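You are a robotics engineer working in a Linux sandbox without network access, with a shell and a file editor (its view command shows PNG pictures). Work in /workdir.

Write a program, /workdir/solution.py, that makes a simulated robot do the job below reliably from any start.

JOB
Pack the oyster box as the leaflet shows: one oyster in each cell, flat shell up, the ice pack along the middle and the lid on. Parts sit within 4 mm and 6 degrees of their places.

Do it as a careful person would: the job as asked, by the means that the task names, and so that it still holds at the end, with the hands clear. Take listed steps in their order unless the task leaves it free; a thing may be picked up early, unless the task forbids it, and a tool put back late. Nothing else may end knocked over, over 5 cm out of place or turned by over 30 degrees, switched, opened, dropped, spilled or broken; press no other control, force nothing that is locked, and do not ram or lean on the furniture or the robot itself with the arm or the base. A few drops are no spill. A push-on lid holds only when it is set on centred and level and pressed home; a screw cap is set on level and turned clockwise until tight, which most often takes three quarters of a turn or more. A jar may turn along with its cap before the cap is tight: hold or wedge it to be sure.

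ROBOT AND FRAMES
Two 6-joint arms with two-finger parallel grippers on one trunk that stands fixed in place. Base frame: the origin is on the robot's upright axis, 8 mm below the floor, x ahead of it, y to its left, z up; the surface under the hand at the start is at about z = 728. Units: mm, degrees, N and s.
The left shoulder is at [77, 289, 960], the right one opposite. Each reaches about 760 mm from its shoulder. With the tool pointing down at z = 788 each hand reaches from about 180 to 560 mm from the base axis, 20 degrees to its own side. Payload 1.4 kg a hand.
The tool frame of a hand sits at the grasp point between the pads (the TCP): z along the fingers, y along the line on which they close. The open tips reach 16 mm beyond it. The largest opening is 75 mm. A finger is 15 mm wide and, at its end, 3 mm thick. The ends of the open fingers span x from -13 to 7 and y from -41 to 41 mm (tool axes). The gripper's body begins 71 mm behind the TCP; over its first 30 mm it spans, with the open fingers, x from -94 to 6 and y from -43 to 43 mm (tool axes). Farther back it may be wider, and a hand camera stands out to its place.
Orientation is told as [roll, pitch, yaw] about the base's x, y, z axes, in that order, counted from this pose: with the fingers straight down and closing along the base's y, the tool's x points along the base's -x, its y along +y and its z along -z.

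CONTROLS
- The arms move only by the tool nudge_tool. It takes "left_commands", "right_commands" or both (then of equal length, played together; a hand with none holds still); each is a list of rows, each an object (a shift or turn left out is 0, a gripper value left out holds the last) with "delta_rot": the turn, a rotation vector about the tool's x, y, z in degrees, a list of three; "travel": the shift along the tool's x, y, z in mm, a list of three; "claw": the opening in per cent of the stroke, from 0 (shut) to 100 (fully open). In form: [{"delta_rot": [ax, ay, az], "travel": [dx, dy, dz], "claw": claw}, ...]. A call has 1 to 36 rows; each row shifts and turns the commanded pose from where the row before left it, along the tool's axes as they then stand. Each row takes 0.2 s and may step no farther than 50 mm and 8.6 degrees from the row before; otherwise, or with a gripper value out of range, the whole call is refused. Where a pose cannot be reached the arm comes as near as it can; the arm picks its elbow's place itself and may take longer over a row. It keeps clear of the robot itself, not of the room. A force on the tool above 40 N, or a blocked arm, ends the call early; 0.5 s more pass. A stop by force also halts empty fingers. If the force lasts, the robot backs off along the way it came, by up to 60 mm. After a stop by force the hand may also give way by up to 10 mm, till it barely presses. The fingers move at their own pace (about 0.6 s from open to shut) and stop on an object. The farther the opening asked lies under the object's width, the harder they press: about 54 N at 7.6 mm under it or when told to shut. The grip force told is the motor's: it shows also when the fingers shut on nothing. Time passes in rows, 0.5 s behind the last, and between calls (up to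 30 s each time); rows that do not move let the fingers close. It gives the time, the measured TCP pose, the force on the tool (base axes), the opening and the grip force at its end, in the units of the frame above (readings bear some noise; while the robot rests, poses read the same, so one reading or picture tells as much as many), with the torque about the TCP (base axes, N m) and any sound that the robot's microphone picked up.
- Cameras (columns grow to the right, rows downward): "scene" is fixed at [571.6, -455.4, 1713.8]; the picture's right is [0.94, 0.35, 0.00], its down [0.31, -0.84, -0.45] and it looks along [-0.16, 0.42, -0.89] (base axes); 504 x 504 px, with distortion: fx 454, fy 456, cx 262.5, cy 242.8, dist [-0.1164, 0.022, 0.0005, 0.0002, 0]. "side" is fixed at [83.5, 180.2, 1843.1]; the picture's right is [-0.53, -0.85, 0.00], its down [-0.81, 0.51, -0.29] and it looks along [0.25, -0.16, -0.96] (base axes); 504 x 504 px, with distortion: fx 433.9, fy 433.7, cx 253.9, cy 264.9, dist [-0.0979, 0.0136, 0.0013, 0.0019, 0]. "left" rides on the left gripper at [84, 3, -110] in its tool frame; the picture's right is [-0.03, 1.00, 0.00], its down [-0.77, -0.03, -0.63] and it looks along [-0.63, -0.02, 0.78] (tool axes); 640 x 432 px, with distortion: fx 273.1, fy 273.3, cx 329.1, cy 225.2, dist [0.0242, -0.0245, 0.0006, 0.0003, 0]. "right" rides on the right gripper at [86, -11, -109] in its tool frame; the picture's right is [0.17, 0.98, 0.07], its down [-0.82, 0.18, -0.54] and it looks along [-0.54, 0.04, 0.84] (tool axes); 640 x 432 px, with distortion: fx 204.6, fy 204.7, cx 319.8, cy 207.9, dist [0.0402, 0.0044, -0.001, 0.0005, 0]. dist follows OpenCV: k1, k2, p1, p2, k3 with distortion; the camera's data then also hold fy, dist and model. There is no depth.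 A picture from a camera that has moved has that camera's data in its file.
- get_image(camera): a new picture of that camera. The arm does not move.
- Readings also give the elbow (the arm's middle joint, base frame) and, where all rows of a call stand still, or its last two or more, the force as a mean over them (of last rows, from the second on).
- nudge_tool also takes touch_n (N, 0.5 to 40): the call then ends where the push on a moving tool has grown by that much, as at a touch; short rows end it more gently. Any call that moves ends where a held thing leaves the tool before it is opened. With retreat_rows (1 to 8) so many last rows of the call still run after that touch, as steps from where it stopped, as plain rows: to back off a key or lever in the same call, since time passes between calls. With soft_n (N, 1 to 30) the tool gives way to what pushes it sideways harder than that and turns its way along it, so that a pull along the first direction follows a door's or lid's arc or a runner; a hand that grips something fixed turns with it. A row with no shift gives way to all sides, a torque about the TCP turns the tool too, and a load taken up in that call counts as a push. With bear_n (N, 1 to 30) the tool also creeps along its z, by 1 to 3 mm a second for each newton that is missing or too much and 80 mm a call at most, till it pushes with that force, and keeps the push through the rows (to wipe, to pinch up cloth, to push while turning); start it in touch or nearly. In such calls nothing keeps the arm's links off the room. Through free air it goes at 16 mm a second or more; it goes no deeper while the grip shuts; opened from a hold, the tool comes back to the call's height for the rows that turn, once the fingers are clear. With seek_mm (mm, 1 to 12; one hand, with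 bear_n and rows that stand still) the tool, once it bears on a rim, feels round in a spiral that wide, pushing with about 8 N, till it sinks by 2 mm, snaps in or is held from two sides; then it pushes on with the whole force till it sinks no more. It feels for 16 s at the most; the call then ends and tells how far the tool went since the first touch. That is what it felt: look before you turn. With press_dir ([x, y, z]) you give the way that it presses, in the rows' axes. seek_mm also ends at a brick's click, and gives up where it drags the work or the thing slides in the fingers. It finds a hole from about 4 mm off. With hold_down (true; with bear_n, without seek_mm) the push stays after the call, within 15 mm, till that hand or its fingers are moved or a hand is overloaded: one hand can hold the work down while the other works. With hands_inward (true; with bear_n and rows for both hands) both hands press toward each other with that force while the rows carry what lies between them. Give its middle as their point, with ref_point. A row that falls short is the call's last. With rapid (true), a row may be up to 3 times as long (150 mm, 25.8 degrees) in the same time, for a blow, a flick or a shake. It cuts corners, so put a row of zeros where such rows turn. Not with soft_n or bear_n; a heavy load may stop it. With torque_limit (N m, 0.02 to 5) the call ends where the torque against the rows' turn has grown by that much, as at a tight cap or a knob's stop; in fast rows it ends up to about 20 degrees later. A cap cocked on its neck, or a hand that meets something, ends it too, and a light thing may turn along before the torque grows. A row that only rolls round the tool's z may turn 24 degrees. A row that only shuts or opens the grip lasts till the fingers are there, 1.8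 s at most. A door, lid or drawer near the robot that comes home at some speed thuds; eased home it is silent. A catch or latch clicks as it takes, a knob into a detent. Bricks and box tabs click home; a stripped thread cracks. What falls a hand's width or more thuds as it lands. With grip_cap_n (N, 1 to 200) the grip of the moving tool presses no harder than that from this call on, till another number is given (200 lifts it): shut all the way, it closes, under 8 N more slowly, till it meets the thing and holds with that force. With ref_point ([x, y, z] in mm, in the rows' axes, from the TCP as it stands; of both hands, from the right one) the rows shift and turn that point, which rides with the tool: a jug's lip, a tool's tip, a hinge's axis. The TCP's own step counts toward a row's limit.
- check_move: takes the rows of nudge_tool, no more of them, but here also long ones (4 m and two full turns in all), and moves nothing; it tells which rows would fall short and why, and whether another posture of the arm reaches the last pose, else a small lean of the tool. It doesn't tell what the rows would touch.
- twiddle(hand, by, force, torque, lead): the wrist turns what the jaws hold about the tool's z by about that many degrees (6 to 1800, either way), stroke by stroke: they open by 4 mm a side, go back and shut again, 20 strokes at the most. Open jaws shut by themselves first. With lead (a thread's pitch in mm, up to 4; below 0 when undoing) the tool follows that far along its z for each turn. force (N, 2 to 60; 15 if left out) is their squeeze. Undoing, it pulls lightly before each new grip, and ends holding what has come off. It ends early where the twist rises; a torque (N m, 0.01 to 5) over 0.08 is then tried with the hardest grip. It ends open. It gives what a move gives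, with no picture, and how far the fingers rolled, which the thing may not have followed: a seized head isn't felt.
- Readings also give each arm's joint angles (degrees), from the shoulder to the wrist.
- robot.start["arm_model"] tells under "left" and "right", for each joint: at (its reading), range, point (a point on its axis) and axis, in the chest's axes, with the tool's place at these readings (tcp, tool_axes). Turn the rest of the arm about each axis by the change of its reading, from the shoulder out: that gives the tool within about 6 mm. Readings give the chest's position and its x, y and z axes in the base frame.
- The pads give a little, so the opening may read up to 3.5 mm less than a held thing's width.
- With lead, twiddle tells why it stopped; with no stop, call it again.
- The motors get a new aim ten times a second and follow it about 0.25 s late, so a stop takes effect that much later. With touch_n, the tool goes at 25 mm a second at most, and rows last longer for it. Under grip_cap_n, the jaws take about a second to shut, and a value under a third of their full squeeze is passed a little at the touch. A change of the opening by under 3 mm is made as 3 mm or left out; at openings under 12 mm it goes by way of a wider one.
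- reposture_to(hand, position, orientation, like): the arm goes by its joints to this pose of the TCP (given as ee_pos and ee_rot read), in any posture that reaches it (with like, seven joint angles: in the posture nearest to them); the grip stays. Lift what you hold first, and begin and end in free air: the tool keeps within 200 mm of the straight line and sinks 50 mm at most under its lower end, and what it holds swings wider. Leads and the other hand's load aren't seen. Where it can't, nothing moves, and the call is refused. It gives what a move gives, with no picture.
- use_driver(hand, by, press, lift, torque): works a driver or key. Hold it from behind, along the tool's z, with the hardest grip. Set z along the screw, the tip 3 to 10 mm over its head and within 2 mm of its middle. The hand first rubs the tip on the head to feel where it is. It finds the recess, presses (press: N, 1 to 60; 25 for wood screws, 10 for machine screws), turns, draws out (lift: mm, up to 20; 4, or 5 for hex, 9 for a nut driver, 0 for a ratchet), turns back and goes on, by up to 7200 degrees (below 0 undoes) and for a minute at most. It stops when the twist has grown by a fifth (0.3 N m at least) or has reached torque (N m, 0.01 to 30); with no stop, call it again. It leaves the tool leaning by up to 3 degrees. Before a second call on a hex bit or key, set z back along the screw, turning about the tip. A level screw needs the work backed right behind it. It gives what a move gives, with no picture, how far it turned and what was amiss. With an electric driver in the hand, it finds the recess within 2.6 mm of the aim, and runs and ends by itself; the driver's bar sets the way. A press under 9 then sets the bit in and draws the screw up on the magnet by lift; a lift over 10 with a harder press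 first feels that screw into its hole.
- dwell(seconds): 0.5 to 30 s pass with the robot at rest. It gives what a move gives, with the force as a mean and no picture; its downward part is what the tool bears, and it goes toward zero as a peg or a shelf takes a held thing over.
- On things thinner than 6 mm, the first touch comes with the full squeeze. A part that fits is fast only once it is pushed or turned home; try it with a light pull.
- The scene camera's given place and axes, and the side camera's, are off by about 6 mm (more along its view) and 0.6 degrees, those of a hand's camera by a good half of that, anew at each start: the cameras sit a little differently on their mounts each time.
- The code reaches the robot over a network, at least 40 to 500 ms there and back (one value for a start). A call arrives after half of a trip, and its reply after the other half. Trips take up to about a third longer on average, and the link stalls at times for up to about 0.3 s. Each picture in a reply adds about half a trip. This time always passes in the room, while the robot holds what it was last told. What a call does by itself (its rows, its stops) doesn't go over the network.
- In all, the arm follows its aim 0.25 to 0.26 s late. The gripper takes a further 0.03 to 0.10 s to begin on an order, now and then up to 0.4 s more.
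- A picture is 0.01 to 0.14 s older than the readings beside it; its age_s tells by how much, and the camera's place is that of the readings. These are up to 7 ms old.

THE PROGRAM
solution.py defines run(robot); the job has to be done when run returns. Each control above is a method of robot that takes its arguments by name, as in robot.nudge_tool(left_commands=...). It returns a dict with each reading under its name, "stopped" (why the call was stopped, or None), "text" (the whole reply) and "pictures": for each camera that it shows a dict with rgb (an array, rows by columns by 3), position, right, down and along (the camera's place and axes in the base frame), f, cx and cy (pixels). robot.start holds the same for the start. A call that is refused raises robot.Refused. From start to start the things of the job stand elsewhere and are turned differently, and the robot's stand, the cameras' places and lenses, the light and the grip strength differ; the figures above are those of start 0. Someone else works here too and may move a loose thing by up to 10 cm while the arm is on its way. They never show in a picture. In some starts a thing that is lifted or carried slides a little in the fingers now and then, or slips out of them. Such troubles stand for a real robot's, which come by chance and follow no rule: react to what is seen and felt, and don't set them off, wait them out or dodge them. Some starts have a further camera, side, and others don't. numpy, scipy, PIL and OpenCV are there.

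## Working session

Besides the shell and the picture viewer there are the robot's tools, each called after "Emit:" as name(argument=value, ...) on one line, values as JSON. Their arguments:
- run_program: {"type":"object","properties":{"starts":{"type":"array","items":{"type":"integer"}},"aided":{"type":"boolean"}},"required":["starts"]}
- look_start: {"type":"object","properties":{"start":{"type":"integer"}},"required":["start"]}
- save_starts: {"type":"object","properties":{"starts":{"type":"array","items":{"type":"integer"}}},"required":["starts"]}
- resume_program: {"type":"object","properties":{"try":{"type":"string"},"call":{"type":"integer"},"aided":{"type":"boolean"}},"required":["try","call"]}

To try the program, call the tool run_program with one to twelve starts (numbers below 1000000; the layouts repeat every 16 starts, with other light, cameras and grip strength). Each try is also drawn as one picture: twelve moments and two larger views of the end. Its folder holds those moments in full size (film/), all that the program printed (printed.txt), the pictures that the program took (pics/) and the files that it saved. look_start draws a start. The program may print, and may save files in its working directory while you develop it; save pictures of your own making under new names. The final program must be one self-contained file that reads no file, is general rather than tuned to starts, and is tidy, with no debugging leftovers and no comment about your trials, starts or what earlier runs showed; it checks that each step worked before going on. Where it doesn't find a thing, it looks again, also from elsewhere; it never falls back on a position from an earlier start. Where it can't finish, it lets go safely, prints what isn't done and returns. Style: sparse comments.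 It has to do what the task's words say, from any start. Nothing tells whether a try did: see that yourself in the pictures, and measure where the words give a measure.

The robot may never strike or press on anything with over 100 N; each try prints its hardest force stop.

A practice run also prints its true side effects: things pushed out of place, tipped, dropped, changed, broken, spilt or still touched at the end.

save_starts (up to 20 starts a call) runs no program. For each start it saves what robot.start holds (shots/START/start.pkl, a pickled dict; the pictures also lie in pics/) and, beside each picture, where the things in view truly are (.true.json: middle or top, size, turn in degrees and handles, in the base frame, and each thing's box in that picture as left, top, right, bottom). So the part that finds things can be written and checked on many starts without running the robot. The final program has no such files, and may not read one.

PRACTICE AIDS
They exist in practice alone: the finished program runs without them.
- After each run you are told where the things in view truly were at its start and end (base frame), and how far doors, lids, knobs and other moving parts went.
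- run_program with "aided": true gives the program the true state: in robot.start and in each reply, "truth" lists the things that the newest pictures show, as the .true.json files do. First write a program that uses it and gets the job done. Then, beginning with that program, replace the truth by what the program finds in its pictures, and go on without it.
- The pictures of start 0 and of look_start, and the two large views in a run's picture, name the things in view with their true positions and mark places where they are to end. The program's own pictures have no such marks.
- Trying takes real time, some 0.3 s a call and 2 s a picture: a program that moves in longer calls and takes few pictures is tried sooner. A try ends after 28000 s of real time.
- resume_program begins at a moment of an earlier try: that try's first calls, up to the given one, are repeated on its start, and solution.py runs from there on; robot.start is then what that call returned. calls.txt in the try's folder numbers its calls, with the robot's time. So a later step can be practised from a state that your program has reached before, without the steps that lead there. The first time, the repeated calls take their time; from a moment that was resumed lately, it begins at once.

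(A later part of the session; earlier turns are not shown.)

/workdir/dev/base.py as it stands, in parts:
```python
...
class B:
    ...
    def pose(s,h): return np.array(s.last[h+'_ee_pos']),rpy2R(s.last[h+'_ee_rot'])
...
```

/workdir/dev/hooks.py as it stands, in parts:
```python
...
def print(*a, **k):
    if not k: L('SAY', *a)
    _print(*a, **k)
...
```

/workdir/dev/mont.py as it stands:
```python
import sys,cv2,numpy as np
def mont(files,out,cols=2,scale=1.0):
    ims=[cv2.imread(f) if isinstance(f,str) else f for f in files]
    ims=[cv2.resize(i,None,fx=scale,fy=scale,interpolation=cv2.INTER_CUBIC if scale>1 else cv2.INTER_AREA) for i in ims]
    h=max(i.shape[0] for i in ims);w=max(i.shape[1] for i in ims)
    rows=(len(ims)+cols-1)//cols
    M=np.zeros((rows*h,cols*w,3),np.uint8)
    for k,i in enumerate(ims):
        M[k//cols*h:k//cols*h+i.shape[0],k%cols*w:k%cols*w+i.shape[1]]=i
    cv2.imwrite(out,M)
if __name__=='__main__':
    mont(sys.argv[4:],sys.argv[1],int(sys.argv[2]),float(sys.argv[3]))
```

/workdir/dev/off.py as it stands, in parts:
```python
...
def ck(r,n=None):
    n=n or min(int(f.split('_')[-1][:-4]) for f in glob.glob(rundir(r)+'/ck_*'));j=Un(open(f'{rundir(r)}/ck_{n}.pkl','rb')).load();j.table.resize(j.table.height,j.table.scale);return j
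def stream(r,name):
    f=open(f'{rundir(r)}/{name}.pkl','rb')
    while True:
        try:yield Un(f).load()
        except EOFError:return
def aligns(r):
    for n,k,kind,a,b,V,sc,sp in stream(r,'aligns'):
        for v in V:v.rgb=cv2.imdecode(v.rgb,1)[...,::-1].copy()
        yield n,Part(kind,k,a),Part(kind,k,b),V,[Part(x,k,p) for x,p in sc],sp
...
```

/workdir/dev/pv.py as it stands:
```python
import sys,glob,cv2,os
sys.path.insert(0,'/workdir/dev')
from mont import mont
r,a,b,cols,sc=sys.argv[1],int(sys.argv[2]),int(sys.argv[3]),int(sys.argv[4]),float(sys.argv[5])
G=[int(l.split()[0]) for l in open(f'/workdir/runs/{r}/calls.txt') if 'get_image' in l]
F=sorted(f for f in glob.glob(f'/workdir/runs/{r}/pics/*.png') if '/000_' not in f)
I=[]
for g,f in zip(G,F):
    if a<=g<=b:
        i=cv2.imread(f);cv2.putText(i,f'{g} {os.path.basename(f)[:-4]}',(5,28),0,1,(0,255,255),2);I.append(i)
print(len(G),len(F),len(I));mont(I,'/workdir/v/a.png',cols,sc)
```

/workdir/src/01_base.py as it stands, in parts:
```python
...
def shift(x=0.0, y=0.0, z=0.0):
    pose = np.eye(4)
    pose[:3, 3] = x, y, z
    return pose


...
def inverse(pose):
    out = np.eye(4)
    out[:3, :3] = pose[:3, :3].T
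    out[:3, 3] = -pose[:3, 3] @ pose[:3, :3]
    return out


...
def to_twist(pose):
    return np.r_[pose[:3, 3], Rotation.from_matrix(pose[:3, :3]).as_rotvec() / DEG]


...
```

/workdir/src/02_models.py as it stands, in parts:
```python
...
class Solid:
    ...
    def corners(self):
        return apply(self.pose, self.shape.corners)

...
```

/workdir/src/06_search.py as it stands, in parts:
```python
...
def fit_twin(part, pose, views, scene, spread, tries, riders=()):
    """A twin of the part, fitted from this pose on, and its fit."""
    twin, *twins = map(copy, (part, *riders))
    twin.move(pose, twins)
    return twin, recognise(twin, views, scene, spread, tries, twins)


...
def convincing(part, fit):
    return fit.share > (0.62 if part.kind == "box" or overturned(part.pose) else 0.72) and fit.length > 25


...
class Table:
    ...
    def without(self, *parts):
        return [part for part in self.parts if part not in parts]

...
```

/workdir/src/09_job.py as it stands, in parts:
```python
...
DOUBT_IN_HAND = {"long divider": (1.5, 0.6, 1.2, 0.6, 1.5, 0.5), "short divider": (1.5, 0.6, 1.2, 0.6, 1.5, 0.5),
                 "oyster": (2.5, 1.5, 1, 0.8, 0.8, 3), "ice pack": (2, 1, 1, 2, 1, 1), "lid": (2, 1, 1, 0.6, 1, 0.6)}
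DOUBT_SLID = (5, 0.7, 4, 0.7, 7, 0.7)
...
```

```bash
cd /workdir; grep -E "^(17[7-9]|18[0-2]|189|190|199|200) " runs/044_start107/texts.txt | cut -c1-900; python3 dev/pv.py 044_start107 184 184 1 1.6
```

```text
177 nudge_tool {'left_commands': 5} real 1.2 time_s: 528.2 | left_ee_pos: [567.8, 329.1, 775.6] | left_ee_rot: [-1.6, -12.0, 51.3] | left_contact_force: [-2.3, -0.2, -0.8] | left_ft_torque: [0.02, -0.01, 0.0] | left_finger_gap: 28.5 | left_gripper_force: 0.0 | left_joint angles: [-4.3, 62.5, 0.0, 55.4, 52.7, 97.6, 46.1] | left_elbow: [313.1, 318.9, 1082.0] | right_ee_pos: [316.7, -480.5, 990.4] | right_ee_rot: [0.1, -9.7, -35.0] | right_contact_force: [-0.9, 1.1, -1.6] | right_ft_torque: [0.02, 0.01, 0.05] | right_finger_gap: 74.9 | right_gripper_force: 0.0 | right_joint angles: [-35.2, 9.8, 0.0, 90.6, 69.9, 89.8, -0.2] | right_elbow: [113.0, -338.1, 1220.0] | left joints allow a turn about the tool's z of: [170.0, -70.0] | chest position: [0.1, -0.2, 960.0] | chest axes: [[1.0, 0.0, 0.0], [0.0, 1.0, 0.0], [0.0, 0.0, 1.0]]
178 nudge_tool {'left_commands': 1, 'grip_cap_n': 200} real 1.3 time_s: 529.3 | left_ee_pos: [567.8, 329.2, 775.6] | left_ee_rot: [-1.6, -12.0, 51.3] | left_contact_force: [0.2, -0.7, 0.8] | left_mean force: [1.36, -0.69, -0.3] | left_ft_torque: [0.01, 0.0, 0.04] | left_finger_gap: 3.2 | left_gripper_force: 58.4 | left_joint angles: [-4.4, 62.5, 0.0, 55.4, 52.7, 97.6, 46.1] | left_elbow: [313.1, 318.9, 1082.0] | right_ee_pos: [316.7, -480.5, 990.4] | right_ee_rot: [0.1, -9.7, -35.0] | right_contact_force: [-1.1, 0.4, -2.0] | right_mean force: [-1.02, 1.07, -1.9] | right_ft_torque: [-0.01, 0.01, -0.02] | right_finger_gap: 74.9 | right_gripper_force: 0.1 | right_joint angles: [-35.2, 9.8, 0.0, 90.6, 69.9, 89.8, -0.2] | right_elbow: [113.0, -336.9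, 1219.9] | left joints allow a turn about the tool's z of: [170.0, -70.0] | chest position: [0.1, -0.2, 960.0] | chest axes: [[1.0, 0.0, 0.0], [0
179 nudge_tool {'left_commands': 8} real 3.4 time_s: 531.6 | left_ee_pos: [567.1, 329.0, 807.2] | left_ee_rot: [-1.4, -11.9, 51.2] | left_contact_force: [0.3, -0.5, -0.1] | left_ft_torque: [0.02, -0.01, 0.05] | left_finger_gap: 3.2 | left_gripper_force: 58.0 | left_joint angles: [-4.3, 60.5, 0.0, 51.9, 58.4, 97.7, 46.2] | left_elbow: [309.0, 318.9, 1089.9] | right_ee_pos: [316.7, -480.5, 990.4] | right_ee_rot: [0.1, -9.7, -35.0] | right_contact_force: [-1.4, 2.5, -0.9] | right_ft_torque: [-0.01, -0.03, 0.0] | right_finger_gap: 74.9 | right_gripper_force: 0.1 | right_joint angles: [-35.2, 9.8, 0.0, 90.6, 69.9, 89.8, -0.2] | right_elbow: [113.0, -336.9, 1219.9] | left joints allow a turn about the tool's z of: [170.0, -70.0] | chest position: [0.1, -0.2, 960.0] | chest axes: [[1.0, 0.0, 0.0], [0.0, 1.0, 0.0], [0.0, 0.0, 1.0]]
180 nudge_tool {'left_commands': 20} real 10.8 time_s: 536.4 | left_ee_pos: [490.5, 122.3, 854.8] | left_ee_rot: [3.4, -15.2, -11.5] | left_contact_force: [1.3, 2.4, -0.3] | left_ft_torque: [0.12, -0.16, -0.05] | left_finger_gap: 2.9 | left_gripper_force: 57.8 | left_joint angles: [23.7, 43.6, 0.0, 72.2, 50.0, 96.5, 11.8] | left_elbow: [245.1, 218.9, 1150.9] | right_ee_pos: [316.7, -480.5, 990.4] | right_ee_rot: [0.1, -9.7, -35.0] | right_contact_force: [-0.9, 0.9, -1.2] | right_ft_torque: [0.0, -0.04, 0.04] | right_finger_gap: 74.9 | right_gripper_force: 0.0 | right_joint angles: [-35.2, 9.8, 0.0, 90.6, 69.9, 89.8, -0.2] | right_elbow: [112.9, -337.8, 1219.9] | left joints allow a turn about the tool's z of: [130.0, -100.0] | chest position: [0.1, -0.2, 960.0] | chest axes: [[1.0, 0.0, 0.0], [0.0, 1.0, -0.0001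], [0.0, 0.0001, 1.0]]
181 get_image {'camera': 'left'} real 1.0 taken
182 nudge_tool {'right_commands': 29} real 14.8 time_s: 544.3 | left_ee_pos: [490.3, 122.4, 854.7] | left_ee_rot: [3.4, -15.1, -11.5] | left_contact_force: [0.5, 3.2, 0.5] | left_ft_torque: [0.07, -0.11, -0.07] | left_finger_gap: 2.9 | left_gripper_force: 58.1 | left_joint angles: [23.7, 43.6, 0.0, 72.2, 50.1, 96.5, 11.8] | left_elbow: [245.1, 218.9, 1150.9] | right_ee_pos: [380.3, -0.6, 919.2] | right_ee_rot: [39.2, -4.8, -34.4] | right_contact_force: [0.1, -0.6, -0.7] | right_ft_torque: [0.02, 0.04, -0.04] | right_finger_gap: 74.9 | right_gripper_force: 0.0 | right_joint angles: [33.9, 11.8, 0.0, 117.5, 12.3, 80.0, 70.1] | right_elbow: [121.3, -259.1, 1218.1] | right joints allow a turn about the tool's z of: [40.0, -190.0] | chest position: [0.1, -0.1, 960.0] | chest axes: [[1.0, 0.0, 0.0], [0.0, 1.0, -0.0001], [0.0, 0.0001, 1.0]]
189 nudge_tool {'right_commands': 26} real 15.5 time_s: 567.6 | left_ee_pos: [489.6, 122.1, 854.8] | left_ee_rot: [3.4, -15.0, -11.5] | left_contact_force: [0.2, 3.3, 0.6] | left_ft_torque: [0.19, -0.13, -0.1] | left_finger_gap: 2.9 | left_gripper_force: 57.8 | left_joint angles: [23.7, 43.6, 0.0, 72.2, 50.1, 96.4, 11.8] | left_elbow: [245.1, 218.9, 1150.9] | right_ee_pos: [318.4, -480.0, 990.4] | right_ee_rot: [0.2, -9.8, -35.1] | right_contact_force: [1.1, -0.3, 0.0] | right_ft_torque: [0.03, 0.03, -0.01] | right_finger_gap: 74.9 | right_gripper_force: 0.1 | right_joint angles: [-35.0, 9.9, 0.0, 90.5, 69.7, 89.9, 0.1] | right_elbow: [114.1, -338.0, 1220.0] | right joints allow a turn about the tool's z of: [120.0, -120.0] | chest position: [0.1, -0.2, 960.0] | chest axes: [[1.0, 0.0, 0.0], [0.0, 1.0, 0.0], [0.0, 0.0, 1.0]]
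190 nudge_tool {'left_commands': 10} real 6.0 time_s: 570.3 | left_ee_pos: [428.3, 58.0, 852.9] | left_ee_rot: [3.1, -13.0, -12.0] | left_contact_force: [-0.5, 3.9, -0.1] | left_ft_torque: [0.13, -0.12, -0.12] | left_finger_gap: 2.9 | left_gripper_force: 57.9 | left_joint angles: [34.1, 40.4, 0.0, 78.1, 50.6, 97.7, 21.7] | left_elbow: [218.1, 192.8, 1161.1] | right_ee_pos: [318.4, -480.0, 990.3] | right_ee_rot: [0.1, -9.8, -35.1] | right_contact_force: [2.5, -1.1, 0.9] | right_ft_torque: [0.04, 0.01, 0.02] | right_finger_gap: 74.9 | right_gripper_force: 0.0 | right_joint angles: [-35.0, 9.9, 0.0, 90.5, 69.7, 89.9, 0.1] | right_elbow: [114.1, -338.0, 1220.0] | left joints allow a turn about the tool's z of: [140.0, -90.0] | chest position: [0.1, -0.1, 960.0] | chest axes: [[1.0, 0.0, 0.0], [0.0, 1.0, -0.0001], [0.0, 0.0001, 1.0]]
199 nudge_tool {'right_commands': 26} real 15.8 time_s: 596.5 | left_ee_pos: [427.6, 58.1, 852.8] | left_ee_rot: [3.0, -12.9, -11.7] | left_contact_force: [0.1, 3.0, -0.3] | left_ft_torque: [0.14, -0.12, -0.09] | left_finger_gap: 2.9 | left_gripper_force: 57.7 | left_joint angles: [34.1, 40.4, 0.0, 78.0, 50.8, 97.7, 22.0] | left_elbow: [218.1, 192.8, 1161.1] | right_ee_pos: [317.8, -479.8, 990.1] | right_ee_rot: [0.1, -9.7, -35.2] | right_contact_force: [0.0, -0.4, -0.6] | right_ft_torque: [0.04, 0.0, 0.02] | right_finger_gap: 74.9 | right_gripper_force: 0.0 | right_joint angles: [-35.0, 9.9, 0.0, 90.6, 69.8, 89.9, 0.2] | right_elbow: [114.0, -337.1, 1220.0] | right joints allow a turn about the tool's z of: [120.0, -120.0] | chest position: [0.1, -0.2, 960.0] | chest axes: [[1.0, 0.0, 0.0], [0.0, 1.0, 0.0], [0.0, 0.0, 1.0]]
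200 nudge_tool {'left_commands': 10} real 6.5 time_s: 599.2 | left_ee_pos: [365.3, -4.6, 851.3] | left_ee_rot: [3.0, -11.0, -7.5] | left_contact_force: [6.0, -5.3, 4.0] | left_ft_torque: [0.27, 0.09, -0.06] | left_finger_gap: 2.9 | left_gripper_force: 57.6 | left_joint angles: [44.9, 40.8, 0.0, 77.6, 54.6, 99.1, 37.2] | left_elbow: [196.1, 163.9, 1159.9] | right_ee_pos: [318.0, -479.6, 990.1] | right_ee_rot: [0.2, -9.7, -35.1] | right_contact_force: [0.4, -1.2, -0.2] | right_ft_torque: [0.01, 0.02, 0.05] | right_finger_gap: 74.9 | right_gripper_force: 0.0 | right_joint angles: [-35.0, 9.9, 0.0, 90.6, 69.8, 89.9, 0.2] | right_elbow: [114.0, -337.1, 1220.0] | left joints allow a turn about the tool's z of: [160.0, -80.0] | chest position: [0.1, -0.2, 960.0] | chest axes: [[1.0, 0.0, 0.0], [0.0, 1.0, -0.0001], [0.0, 0.0001, 1.0]]
123 123 1
```

```bash
cd /workdir/dev; export OMP_NUM_THREADS=1 OPENBLAS_NUM_THREADS=1; cat ../src/04_fit.py; cat > t_slid.py <<'E'
from off import *
r='044_start107'
A={n:(a,b,V,sc) for n,a,b,V,sc,sp in aligns(r) if n in range(33,50)}
T=dict(stream(r,'truth'))
for c,cnext,n in((184,188,33),(194,198,36),(204,208,39),(214,218,42)):
    j=ck(r,c);j2=ck(r,cnext);e=j.errand;arm=e.arm;part=e.part
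    n=[k for k in A if k>=n and A[k][0].kind=='box' and len(A[k][2])==2][0]
    V=A[n][2];scene=j2.table.without(j2.errand.part)
    part.pose=arm.pose@arm.held
    t=time.time()
    twin,fit=fit_twin(part,part.pose,V,scene,DOUBT_IN_HAND[part.kind],40)
    print(c,n,'near',fit,to_twist(inverse(part.pose)@twin.pose))
    for x in range(-24,25,12):
        s,f=fit_twin(part,(twin if convincing(part,fit) else part).pose@shift(x),V,scene,DOUBT_SLID,150)
        print('   ',x,'%.2f %.0f'%f,to_twist(inverse(part.pose)@s.pose),s.corners[:,2].min().round(),s.corners[:,2].max().round())
    print(time.time()-t)
E
python3 t_slid.py
```

```text
# ---------------------------------------------------------------- fitting shapes to edges

def ramp(value, zero, one):
    return np.clip((value - zero) / (one - zero), 0, 1)


def likeness(kind, colour):
    """How well colours suit a kind of thing, from 0 to 1."""
    red, green, blue = np.moveaxis(colour.astype(np.float32) + 8, -1, 0)
    warmth = np.log(red / blue)
    if kind == "fingers":
        return 0.6 + 0.4 * ramp(np.maximum(red, blue), 130, 80)
    if kind == "ice pack":
        return ramp(warmth, 0.08, -0.2) * (0.25 + 0.75 * ramp(green, 0.9 * TABLE_GREEN, 1.45 * TABLE_GREEN))
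    if kind == "ice":
        return ramp(np.abs(warmth - 0.03), 0.4, 0.25) * ramp(blue, 85, 115)
    if kind == "oyster":
        return ramp(warmth, -0.1, 0.15) * ramp(np.log(red / green), 0.32, 0.2) * ramp(blue, 165, 110)
    if kind == "overturned oyster":
        return ramp(warmth, 0.02, 0.14) * ramp(warmth, 0.65, 0.45) * ramp(blue, 35, 70)
    if kind in ("block", "leaflet"):
        return ramp(warmth, -0.4, -0.1)
    return ramp(warmth, -0.1, 0.4)


class Edges:
    """The edge points of a part that a view can see."""

    def __init__(self, view, part, scene):
        shape = part.shape
        toward = unit(apply(inverse(part.pose), view.eye) - shape.points)
        first, second = (np.sum(toward * normal, 1) for normal in shape.faces)
        outline = first * second < 0
        lit = apply(part.pose, shape.points)[:, 2] > part.shadow_top
        chosen = np.flatnonzero((outline | (shape.sharp & (first > 0.05) & (second > 0.05))) & lit)
        lifted = apply(part.pose, shape.points[chosen] + 0.6 * toward[chosen])
        chosen = chosen[view.sees(lifted, [part] + [other for other in scene if other is not part])]
        self.view, self.part, self.local, self.outline = view, part, shape.points[chosen], outline[chosen]
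        self.points = apply(part.pose, self.local)
        self.pixels = view.project(self.points)
        along = view.project(apply(part.pose, self.local + shape.tangents[chosen])) - self.pixels
        self.length = np.clip(np.linalg.norm(along, axis=1), 0, 1.5)
        self.along = unit(along)
        outward = view.project(apply(part.pose, self.local + sum(n[chosen] for n in shape.faces))) - self.pixels
        normals = self.along[:, ::-1] * [1, -1]
        self.normals = normals * np.where(np.sum(normals * outward, 1) < 0, -1, 1)[:, None]
        self.slopes = view.slopes(self.points, self.normals)
        self.offsets = self.weights = np.zeros((0, 5))

    def search(self, reach):
        """Finds the strongest colour steps across each edge point, up to this many mm away."""
        if not len(self.points):
            return self
        half = int(np.clip(reach * np.linalg.norm(self.slopes, axis=1).max(), 2, 40)) + 3
        steps = np.arange(-half, half + 0.1, 0.5)
        grid = self.pixels[:, None] + steps[:, None] * self.normals[:, None]
        image = self.view.rgb.astype(np.float32)
        colour = sum(sample(image, grid + k * self.along[:, None]) for k in (-1.5, -0.5, 0.5, 1.5)) / 4
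        change = np.linalg.norm(gaussian_filter1d(colour, 1.2, axis=1, order=1), axis=2)
        change *= 200 / (colour.max(2) + 60)
        before, after = np.roll(change, 1, 1), np.roll(change, -1, 1)
        peak = (change > before) & (change >= after) & self.view.contains(grid) & (np.abs(steps) <= half - 2)
        suits = likeness(self.part.aspect, colour)
        inner, outer = np.roll(suits, 3, 1), np.roll(suits, -3, 1)
        fitting = np.where(self.outline[:, None], inner * np.clip(0.5 + inner - outer, 0, 1), 0.5 * inner * outer)
        strength = peak * fitting * change ** 2 / (change ** 2 + 16)
        best = np.argsort(-strength, 1)[:, :5]
        refined = steps + 0.25 * (after - before) / np.maximum(2 * change - before - after, 1e-6) * peak
        self.offsets, self.weights = np.take_along_axis(refined, best, 1), np.take_along_axis(strength, best, 1)
        return self

    def jacobian(self, frame):
        """Pixels along the normals per unit of a twist in this frame."""
        slopes = self.slopes @ frame[:3, :3]
        return np.c_[slopes, np.cross(apply(inverse(frame), self.points), slopes) * DEG]

    def leeway(self):
        """By how many pixels the true outline may miss that of the shape."""
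        millimetre = np.linalg.norm(self.slopes, axis=1, keepdims=True)
        pixels, millimetres = {"oyster": (2.2, 1.3), "ice pack": (1.3, 0.9)}.get(self.part.kind, (1.3, 0))
        return np.maximum(pixels, millimetres * millimetre)

    def nearest(self, width):
        return nearest_steps(self.offsets, self.weights, np.zeros(len(self.offsets)), width)


def nearest_steps(offsets, weights, moved, width):
    votes = weights * np.exp(-0.5 * np.minimum(((offsets - moved[..., None]) / width) ** 2, 60))
    return offsets[np.arange(len(offsets)), votes.argmax(-1)], votes.max(-1)


def best_twist(edges, frame, spread, guess, tries):
    """The twist in a frame that puts the most edge points on colour steps, given a prior around guess."""
    jacobian = np.vstack([e.jacobian(frame) for e in edges]) * spread
    offsets, weights = np.vstack([e.offsets for e in edges]), np.vstack([e.weights * e.length[:, None] for e in edges])
    stride = len(offsets) * tries // 24000 + 1
    jacobian, offsets, weights = jacobian[::stride], offsets[::stride], weights[::stride] * stride
    centre = guess / spread
    x = np.zeros((tries, 6))
    x[1:] = centre + np.random.default_rng(0).normal(size=(tries - 1, 6))
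    widest = max(1.5, 0.4 * np.sqrt(np.mean(np.sum(jacobian ** 2, 1)))) if tries > 1 else 1.2
    for width in np.geomspace(widest, 0.7, 8):
        target, votes = nearest_steps(offsets, weights, x @ jacobian.T, width)
        weighted = jacobian.T * (votes / width ** 2)[:, None]
        x = np.linalg.solve(weighted @ jacobian + np.eye(6), weighted @ target[..., None] + centre[:, None])[..., 0]
    votes = nearest_steps(offsets, weights, x @ jacobian.T, 0.9)[1]
    return x[np.argmax(votes.sum(1) - 0.7 * np.sum((x - centre) ** 2, 1))] * spread


Fit = namedtuple("Fit", "share length")


def support(parts, views, scene):
    """The share of the parts' visible outline that lies on colour steps, and that outline's length in points."""
    edges = [Edges(view, part, scene).search(3) for view in views for part in parts]
    votes = np.concatenate([e.nearest(e.leeway())[1][e.outline] for e in edges])
    length = np.concatenate([e.length[e.outline] for e in edges])
    return Fit(float(np.minimum(4 * votes, 1) @ length / (length.sum() + 2)), float(length.sum()))


def align(part, views, scene, spread, tries=40, riders=()):
    """Moves the part and its riders onto their edges; spread is the doubt about its pose, in its own axes."""
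    spread, prior = np.array(spread, float), part.pose
    reach = 2.5 * (spread[:3].max() + spread[3:].max() * DEG * part.shape.radius * 0.7)
    scene = [other for other in scene if other is not part] + [part, *riders]
    for count, distance in ((tries, reach), (1, 3)):
        edges = [Edges(view, each, scene).search(distance) for view in views for each in (part, *riders)]
        if sum(len(e.points) for e in edges) < 8:
            return Fit(0.0, 0.0)
        twist = best_twist(edges, part.pose, spread, to_twist(inverse(part.pose) @ prior), count)
        part.move(part.pose @ from_twist(twist), riders)
    return support([part, *riders], views, scene)


def register(view, parts, scene, spread, tries=30):
    """Corrects the view's camera pose so that parts of known pose lie on their edges."""
    spread, prior = np.array(spread, float), view.pose
    reach = 2.5 * (spread[2] + spread[3] * DEG * np.linalg.norm(parts[0].middle - view.eye))
    for count, distance in ((tries, reach), (1, 3)):
        edges = [Edges(view, part, scene).search(distance) for part in parts]
        if sum(len(e.points) for e in edges) >= 20:
            twist = best_twist(edges, view.pose, spread, to_twist(inverse(prior) @ view.pose), count)
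            view.pose = view.pose @ inverse(from_twist(twist))


class Pattern:
    """The growth rings on the oysters' flat shells. They tell a pose even where the outline is too dark to see."""

    def __init__(self, oysters, views, scene):
        shape = oysters[0].shape
        grid = np.dstack(np.meshgrid(*[np.arange(a, b, 1.2) for a, b in zip(shape.low[:2], shape.high)], indexing="ij"))
        roof = shape.planes[shape.planes[:, 2] > 0.1]
        self.points = np.dstack([grid, np.min(-(grid @ roof[:, :2].T + roof[:, 3]) / roof[:, 2], -1)])
        self.top = covers(shape.corners, grid, 2.5)
        sights = [(part.pose, view, [other for other in scene if other is not part])
                  for part in oysters for view in sorted(views, key=lambda view: view.grain(part.middle))[:4]]
        self.learn(sights)
        self.learn([(self.match(pose, view, rest, level(1.5, 1, 1.5))[0], view, rest) for pose, view, rest in sights])

    def learn(self, sights):
        self.marks = sum(self.relief(view, pose[None], self.seen(view, pose, rest))[0] for pose, view, rest in sights)

    def seen(self, view, pose, scene):
        seen = view.sees(apply(pose, self.points.reshape(-1, 3)), scene).reshape(self.top.shape)
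        return self.top & (cv2.erode(seen.astype(np.uint8), np.ones((3, 3))) > 0)

    def relief(self, view, poses, mask):
        """The fine changes of brightness over the top, for each of these poses."""
        def blurred(values, width):
            return gaussian_filter(values * mask, (0, width, width)) / (gaussian_filter(1.0 * mask, width) + 1e-6)

        points = self.points @ poses[:, None, :3, :3].swapaxes(2, 3) + poses[:, None, None, :3, 3]
        brightness = np.log(sample(view.rgb.mean(2).astype(np.float32), view.project(points)) + 10)
        fine = blurred(brightness, 0.7) - blurred(brightness, 2.5)
        return mask * fine / np.sqrt(blurred(fine ** 2, 4) + 1e-4)

    def match(self, pose, view, scene, spread):
        """The pose nearby at which the rings agree best with the view, and how well, up to 1."""
        random = np.random.default_rng(0)
        centre, scatter, best = np.zeros(6), np.eye(6), 0.0
        for count in (500, 200, 100, 100, 100, 100, 100):
            mask = self.seen(view, pose @ from_twist(centre * spread), scene)
            if mask.sum() < 300:
                return pose, 0.0
            tries = random.multivariate_normal(centre, scatter, count)
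            marks = self.relief(view, pose @ [from_twist(twist) for twist in tries * spread], mask)[:, mask]
            agreement = unit(marks) @ unit(self.marks[mask])
            elite = np.argsort(0.004 * np.sum(tries ** 2, 1) - agreement)[:12]
            centre, best = tries[elite].mean(0), agreement[elite[0]]
            scatter = np.cov(tries[elite].T) + 0.08 * scatter
        return pose @ from_twist(centre * spread), best


def coincide(view, part, other):
    """Whether two parts of the same shape cover the same pixels."""
    a, b = view.project(part.corners), view.project(other.corners)
    return np.linalg.norm(a - b, axis=1).mean() < 0.12 * np.linalg.norm(np.ptp(a, axis=0))


def recognise(part, views, scene, spread, tries=40, riders=()):
    """Like align, but by the part's pattern if that is known and shows; such a fit counts for more."""
    if part.pattern and not overturned(part.pose):
        view = min(views, key=lambda view: view.grain(part.middle))
        pose, agreement = part.pattern.match(part.pose, view, scene, spread)
        others = [other for other in scene if other.pattern and other is not part]
        if agreement > 0.45 and not any(coincide(view, part.at(pose), other) for other in others):
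            part.pose = pose
            return Fit(1 + agreement, 100.0)
    return align(part, views, scene, spread, tries, riders)


def edge_equations(views, parts, scene, width):
    """Normal equations for a twist of each view and for a twist and a growth in per cent of each part."""
    size = 6 * len(views) + 7 * len(parts)
    matrix, vector = np.zeros((size, size)), np.zeros(size)
    for (i, view), (j, part) in itertools.product(enumerate(views), enumerate(parts)):
        edges = Edges(view, part, scene).search(3 * width)
        offsets, votes = edges.nearest(width)
        growth = np.sum(edges.slopes * (edges.points - part.pose[:3, 3]), 1) / 100
        jacobian = np.c_[-edges.jacobian(view.pose), edges.jacobian(part.pose), growth]
        weighted = jacobian.T * votes * edges.length / width ** 2
        index = np.r_[6 * i + np.arange(6), 6 * len(views) + 7 * j + np.arange(7)]
        matrix[np.ix_(index, index)] += weighted @ jacobian
        vector[index] += weighted @ offsets
    return matrix, vector
184 33 near Fit(share=0.6247114984270198, length=236.36990263852934) [-1.88 -1.08 -1.17  1.2   1.2  -0.91]
    -24 0.86 221 [-26.14  -0.31 -12.52  -0.55  11.76  -0.27] 778.0 869.0
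    -12 0.73 227 [-5.28 -0.62 -9.53  0.21  6.99 -0.69] 788.0 863.0
    0 0.73 232 [-4.16 -0.62 -9.56  0.19  6.93 -0.74] 788.0 863.0
    12 0.74 233 [ -3.8   -0.57 -10.63   0.21   5.68  -0.8 ] 789.0 860.0
    24 0.69 227 [24.93 -1.19 -8.73  0.57  2.76 -0.86] 795.0 855.0
0.4236114025115967
194 36 near Fit(share=0.577574292160681, length=247.9354019012966) [-0.06 -1.08 -2.49  0.92  2.27 -0.84]
    -24 0.87 236 [-25.75  -0.53 -10.47  -0.52  12.3   -0.15] 781.0 867.0
    -12 0.65 264 [-9.5  -0.75 -5.93  0.41  5.46 -0.76] 797.0 860.0
    0 0.71 247 [-1.74 -0.89 -6.34  0.41  5.8  -0.72] 796.0 860.0
    12 0.72 247 [-1.13 -0.82 -7.46  0.48  4.5  -0.78] 797.0 857.0
    24 0.67 237 [23.03 -1.16 -9.35  0.4   4.99 -0.77] 794.0 855.0
0.40086984634399414
204 39 near Fit(share=0.6405806771167194, length=211.70582551908177) [-1.   -0.91  0.03  1.22  0.59 -1.23]
    -24 0.92 214 [-24.99  -0.4  -12.43  -0.65  11.92  -0.18] 780.0 860.0
    -12 0.96 218 [-13.44  -0.48 -14.97  -0.64  11.82  -0.16] 778.0 858.0
    0 0.73 214 [-5.6  -0.61 -8.57  0.22  7.03 -0.74] 793.0 856.0
    12 0.63 233 [  8.93  -0.81 -10.28   0.23   6.72  -0.75] 792.0 854.0
    24 0.61 238 [19.17 -1.01 -9.36  0.39  5.08 -0.89] 796.0 852.0
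0.3421461582183838
214 42 near Fit(share=0.6314109375934892, length=260.4182676821792) [ 1.27  1.31 -0.47 -0.68  2.29 -0.4 ]
    -24 0.61 226 [-25.48   1.39   0.79  -0.81   2.46  -0.3 ] 809.0 859.0
    -12 0.60 258 [-10.9    1.59   0.    -0.58   2.25  -0.44] 808.0 857.0
    0 0.60 268 [-1.14  1.43 -0.27 -0.72  2.4  -0.5 ] 808.0 857.0
    12 0.64 261 [ 7.35  0.24 -4.19  0.49 -0.06  0.77] 808.0 850.0
    24 0.66 247 [28.59  1.32 -1.48 -0.6   2.48 -0.62] 806.0 856.0
0.4010429382324219
```

```bash
cd /workdir; cat runs/044_start106/out.txt | head -30; ls runs/044_start106/pics | wc -l; grep -n -i -A6 "leaflet" src/02_models.py src/03_view.py | head -60; python3 dev/pv.py 044_start106 1 52 6 0.42
```

```text
53 t148 SAY Trying again: the leaflet was not found.
106 t323 SAY Trying again: the leaflet was not found.
159 t499 SAY Trying again: the leaflet was not found.
Traceback (most recent call last):
  File "<string>", line 6, in run
  File "solution.py", line 2300, in persist
    raise Trouble(troubles[-1] if troubles else f"the {self.part.kind} does not come to lie in its place")
sol_dev.Trouble: the leaflet was not found

159 t499 END ['long divider', 'short divider', 'oyster', 'ice pack', 'lid']
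152
src/02_models.py:101:    "leaflet": [prism([(-110, 0), (110, 0), (68, 248)], 210)[:, [1, 0, 2]]],
src/02_models.py-102-}
src/02_models.py-103-
src/02_models.py-104-
src/02_models.py-105-def pan_pieces(x, y):
src/02_models.py-106-    return mirrored([cuboid((x - 8, x), y, (0, PAN_RIM))], 0) + mirrored([cuboid(x, (y - 8, y), (0, PAN_RIM))], 1)
src/02_models.py-107-
--
src/02_models.py:111:    return Shape([piece * scale for piece in PIECES[kind]], {"leaflet": 10, "fingers": 2}.get(kind, 4))
src/02_models.py-112-
src/02_models.py-113-
src/02_models.py-114-class Solid:
src/02_models.py-115-    def __init__(self, shape, pose, berth=0.0):
src/02_models.py-116-        self.shape, self.pose, self.berth = shape, pose, berth
src/02_models.py-117-
--
src/02_models.py:157:            self.shape = thing_shape(self.kind, 1.0 if self.kind == "leaflet" else round(scale, 3))
src/02_models.py-158-
src/02_models.py-159-    def move(self, pose, riders=()):
src/02_models.py-160-        change = pose @ inverse(self.pose)
src/02_models.py-161-        for each in (self, *riders):
src/02_models.py-162-            each.pose = from_twist(to_twist(change @ each.pose))
src/02_models.py-163-
72 72 24
```

View /workdir/v/a.png

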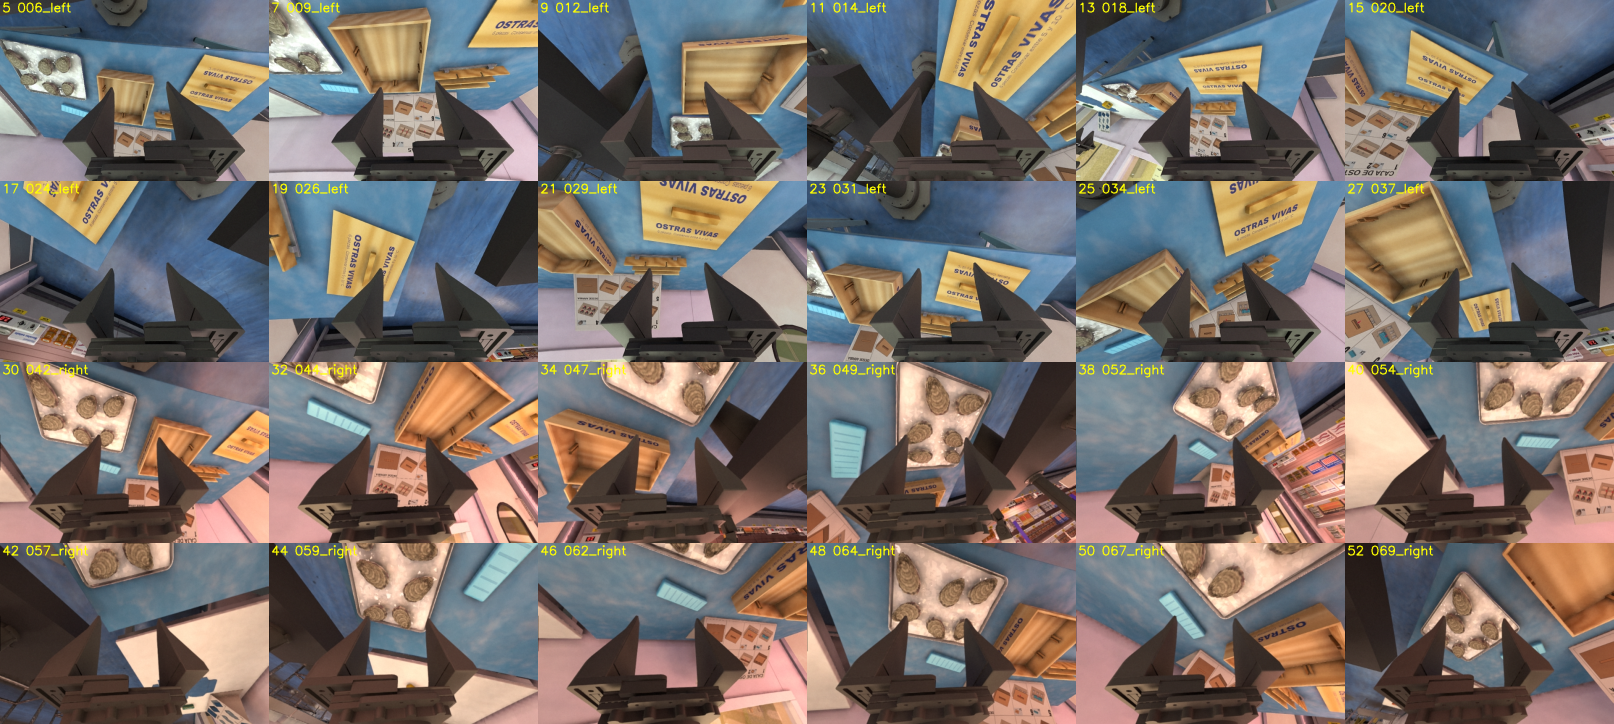

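```bash
cd /workdir; cat src/03_view.py; cat dev/res.py; ls dev/*.py | tr '\n' ' '; cat dev/x_1.py; ls -d runs/*/views.pkl | wc -l
```

```text
# ---------------------------------------------------------------- pictures

PIXEL = 1 / 230
TABLE_GREEN = 95


def camera_pose(picture):
    pose = shift(*picture["position"])
    pose[:3, :3] = Rotation.from_matrix(np.c_[picture["right"], picture["down"], picture["along"]]).as_matrix()
    return pose


def sample(image, pixels):
    """Bilinear values of an image at (column, row) positions of any shape."""
    flat = pixels.reshape(-1, 2).astype(np.float32)
    padded = np.zeros((len(flat) // 1024 + 1, 1024, 2), np.float32)
    padded.reshape(-1, 2)[:len(flat)] = flat
    values = cv2.remap(image, padded, None, cv2.INTER_LINEAR, borderMode=cv2.BORDER_REPLICATE)
    return values.reshape((-1,) + image.shape[2:])[:len(flat)].reshape(pixels.shape[:-1] + image.shape[2:])


def hidden(eye, points, solids):
    result = np.zeros(len(points), bool)
    for solid in solids:
        back = inverse(solid.pose)
        result[~result] = solid.shape.hides(apply(back, eye), apply(back, points[~result]))
    return result


class View:
    """A picture with its camera."""

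    def __init__(self, picture):
        self.rgb, self.pose = np.ascontiguousarray(picture["rgb"]), camera_pose(picture)
        self.focal = np.array([picture["f"], picture.get("fy", picture["f"])])
        self.centre = np.array([picture["cx"], picture["cy"]])
        self.distortion = np.array(picture.get("dist", [0.0] * 5), float)
        self.size = np.array(self.rgb.shape[1::-1])
        self.free = np.ones(self.size[::-1] // 4 + 1, bool)
        self.arm = self.q = self.lag = None

    @property
    def eye(self):
        return self.pose[:3, 3]

    def project(self, points):
        local = (points - self.eye) @ self.pose[:3, :3]
        depth = np.maximum(local[..., 2], 1e-3)
        x, y = np.clip(local[..., 0] / depth, -9, 9), np.clip(local[..., 1] / depth, -9, 9)
        k1, k2, p1, p2, k3 = self.distortion
        r2 = np.minimum(x * x + y * y, 3.0)
        gain = 1 + r2 * (k1 + r2 * (k2 + r2 * k3))
        return np.stack([x * gain + 2 * p1 * x * y + p2 * (r2 + 2 * x * x),
                         y * gain + 2 * p2 * x * y + p1 * (r2 + 2 * y * y)], -1) * self.focal + self.centre

    def rays(self, pixels):
        """Unit directions in the camera's own axes."""
        matrix = np.array([[self.focal[0], 0, self.centre[0]], [0, self.focal[1], self.centre[1]], [0, 0, 1]])
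        flat = cv2.undistortPointsIter(np.array(pixels, float).reshape(-1, 1, 2), matrix, self.distortion,
                                       None, None, (3, 30, 1e-6)).reshape(-1, 2)
        return unit(np.c_[flat, np.ones(len(flat))])

    def mask(self, solids, margin=1):
        """Leaves out the pixels that these solids cover."""
        grid = np.indices(self.free.shape).reshape(2, -1).T[:, ::-1] * 4 + 1.5
        far = apply(self.pose, 3000 * self.rays(grid))
        covered = hidden(self.eye, far, solids).reshape(self.free.shape).astype(np.uint8)
        self.free = cv2.dilate(covered, np.ones((2 * margin + 1,) * 2)) == 0

    def contains(self, pixels):
        inside = np.all((pixels > 3) & (pixels < self.size - 4), axis=-1)
        inside &= np.sum(((pixels - self.centre) / self.focal) ** 2, -1) < 2.25
        cells = (pixels * inside[..., None] // 4).astype(int)
        return inside & self.free[cells[..., 1], cells[..., 0]]

    def sees(self, points, solids):
        seen = self.contains(self.project(points))
        seen[seen] = ~hidden(self.eye, points[seen], solids)
        return seen

    def grain(self, point):
        """How many mm of a level surface one pixel spans there."""
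        ray = self.eye - point
        return ray @ ray / (abs(ray[2]) * self.focal[0]) if self.contains(self.project(point[None]))[0] else np.inf

    def slopes(self, points, normals):
        """How far each point's picture moves along its normal per mm of the point."""
        here = self.project(points)
        return np.stack([np.sum((self.project(points + 0.1 * e) - here) * normals, 1) * 10 for e in np.eye(3)], 1)
"""residual of the calibrated kinematics for every picture of a run (features only)"""
from off import *
import json
def pics(r,j,lo=0,hi=9999):
    out=[]
    for f in sorted(glob.glob(rundir(r)+'/pics/*.png')):
        n,side=os.path.basename(f)[:-4].split('_');n=int(n)
        if side not in SHOULDER or not lo<=n<=hi or n==0:continue
        d=json.load(open(f[:-4]+'.json'));d['rgb']=cv2.imread(f)[...,::-1];v=View(d);a=j.arms[side=='right']
        v.q=backward(side,v.pose@inverse(a.stated_mount));v.arm=a;v.lag=a.lead(v.q,0);v.rgb=cv2.transform(v.rgb,a.gains);v.free=a.lens.free;v.n=n
        v.pose=true_links(side,a.errors,v.q,v.lag)[-1]@a.mount;out.append(v)
    return out
if __name__=='__main__':
    r=sys.argv[1];j=ck(r);V=pics(r,j);S=V[:35];X=[v for v in V if v.n>=int(sys.argv[2])][:int(sys.argv[3])]
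    V=S+X;P0=[v.pose for v in V];M=matched_rays(V)
    for w in (30,20,12,8,4,2,1,1,1):
        A,b=feature_equations(V,M,w)
        now=np.concatenate([to_twist(inverse(p)@v.pose) for p,v in zip(P0,V)]);sp=np.r_[np.tile(np.repeat([.5,.1],3),len(S)),np.tile(np.repeat([10,4],3),len(X))]
        d=np.linalg.solve(A+np.diag(sp**-2.),b-now/sp**2).reshape(-1,6)
        for v,t in zip(V,d):v.pose=v.pose@from_twist(t)
    for k,(v,p) in enumerate(zip(V,P0)):
        if k<35:continue
        t=to_twist(inverse(p)@v.pose);a=v.arm
        J=np.array([to_twist(inverse(p)@true_links(a.side,a.errors,v.q+.01*e,v.lag)[-1]@a.mount)*100 for e in np.eye(6)]).T
        W=np.repeat([.3,5],3);dq=np.linalg.solve((J.T*W**2)@J+np.eye(6)*.3,J.T*W**2@t)
        print(v.n,a.side[0],((M[0]==k)|(M[1]==k)).sum(),v.q.round(),'g',gravity_torque(v.q)[3:5],t.round(1),dq.round(1))
dev/al.py dev/av.py dev/ba.py dev/ba2.py dev/ba3.py dev/ba4.py dev/base.py dev/bd.py dev/bd2.py dev/bi.py dev/br.py dev/bt.py dev/build.py dev/bv.py dev/cal_chk.py dev/dr.py dev/e1.py dev/e2.py dev/e3.py dev/e4.py dev/e5.py dev/ed.py dev/ends.py dev/ev.py dev/fo.py dev/fr.py dev/fr2.py dev/fr3.py dev/geo0.py dev/geo1.py dev/hooks.py dev/ip.py dev/kf.py dev/kf_data.py dev/kin.py dev/lastv.py dev/ld.py dev/ld2.py dev/ld3.py dev/ld4.py dev/ld5.py dev/mont.py dev/mv.py dev/mv2.py dev/off.py dev/oy1.py dev/oy2.py dev/oy3.py dev/oy4.py dev/pl.py dev/pm.py dev/pv.py dev/res.py dev/res2.py dev/rim.py dev/sc.py dev/shapefit.py dev/sl.py dev/t30.py dev/t61.py dev/t_all.py dev/t_bias.py dev/t_box.py dev/t_cal.py dev/t_cap.py dev/t_col.py dev/t_div.py dev/t_drop.py dev/t_far.py dev/t_find.py dev/t_find2.py dev/t_flip.py dev/t_flip2.py dev/t_flip3.py dev/t_ice.py dev/t_lid.py dev/t_o3.py dev/t_o4.py dev/t_oy.py dev/t_oy2.py dev/t_pat.py dev/t_pat2.py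 dev/t_pat3.py dev/t_plan.py dev/t_plan2.py dev/t_rank.py dev/t_rest.py dev/t_s.py dev/t_side.py dev/t_slid.py dev/t_tr.py dev/t_z.py dev/t_z2.py dev/top.py dev/tr.py dev/truth.py dev/x_1.py dev/x_2.py dev/x_3.py dev/x_4.py dev/x_5.py dev/x_6.py dev/x_7.py dev/x_8.py dev/x_9.py dev/x_fric.py dev/x_survey.py dev/zf.py RESUME={}
def run(robot):
    key=round(robot.start['time_s'])
    job=begin(robot,RESUME.get(key))
    try:
        if key not in RESUME:job.persist(job.survey,3);job.attempt(job.prepare_box,3)
        elif len(RESUME[key])>2:job.recover()
        for step in STEPS:
            if step[0] in job.left_to_do:job.pack(*step)
    except Exception:P(_tb.format_exc())
    try:
        job.withdraw()
    except Exception:P(_tb.format_exc())
    L('END',job.left_to_do)
77
```

Emit:
save_starts(starts=[106])

```text
shots/106: start.pkl, pics/000_scene.true.json, pics/000_right.true.json, pics/000_left.true.json, pics/000_side.true.json
```

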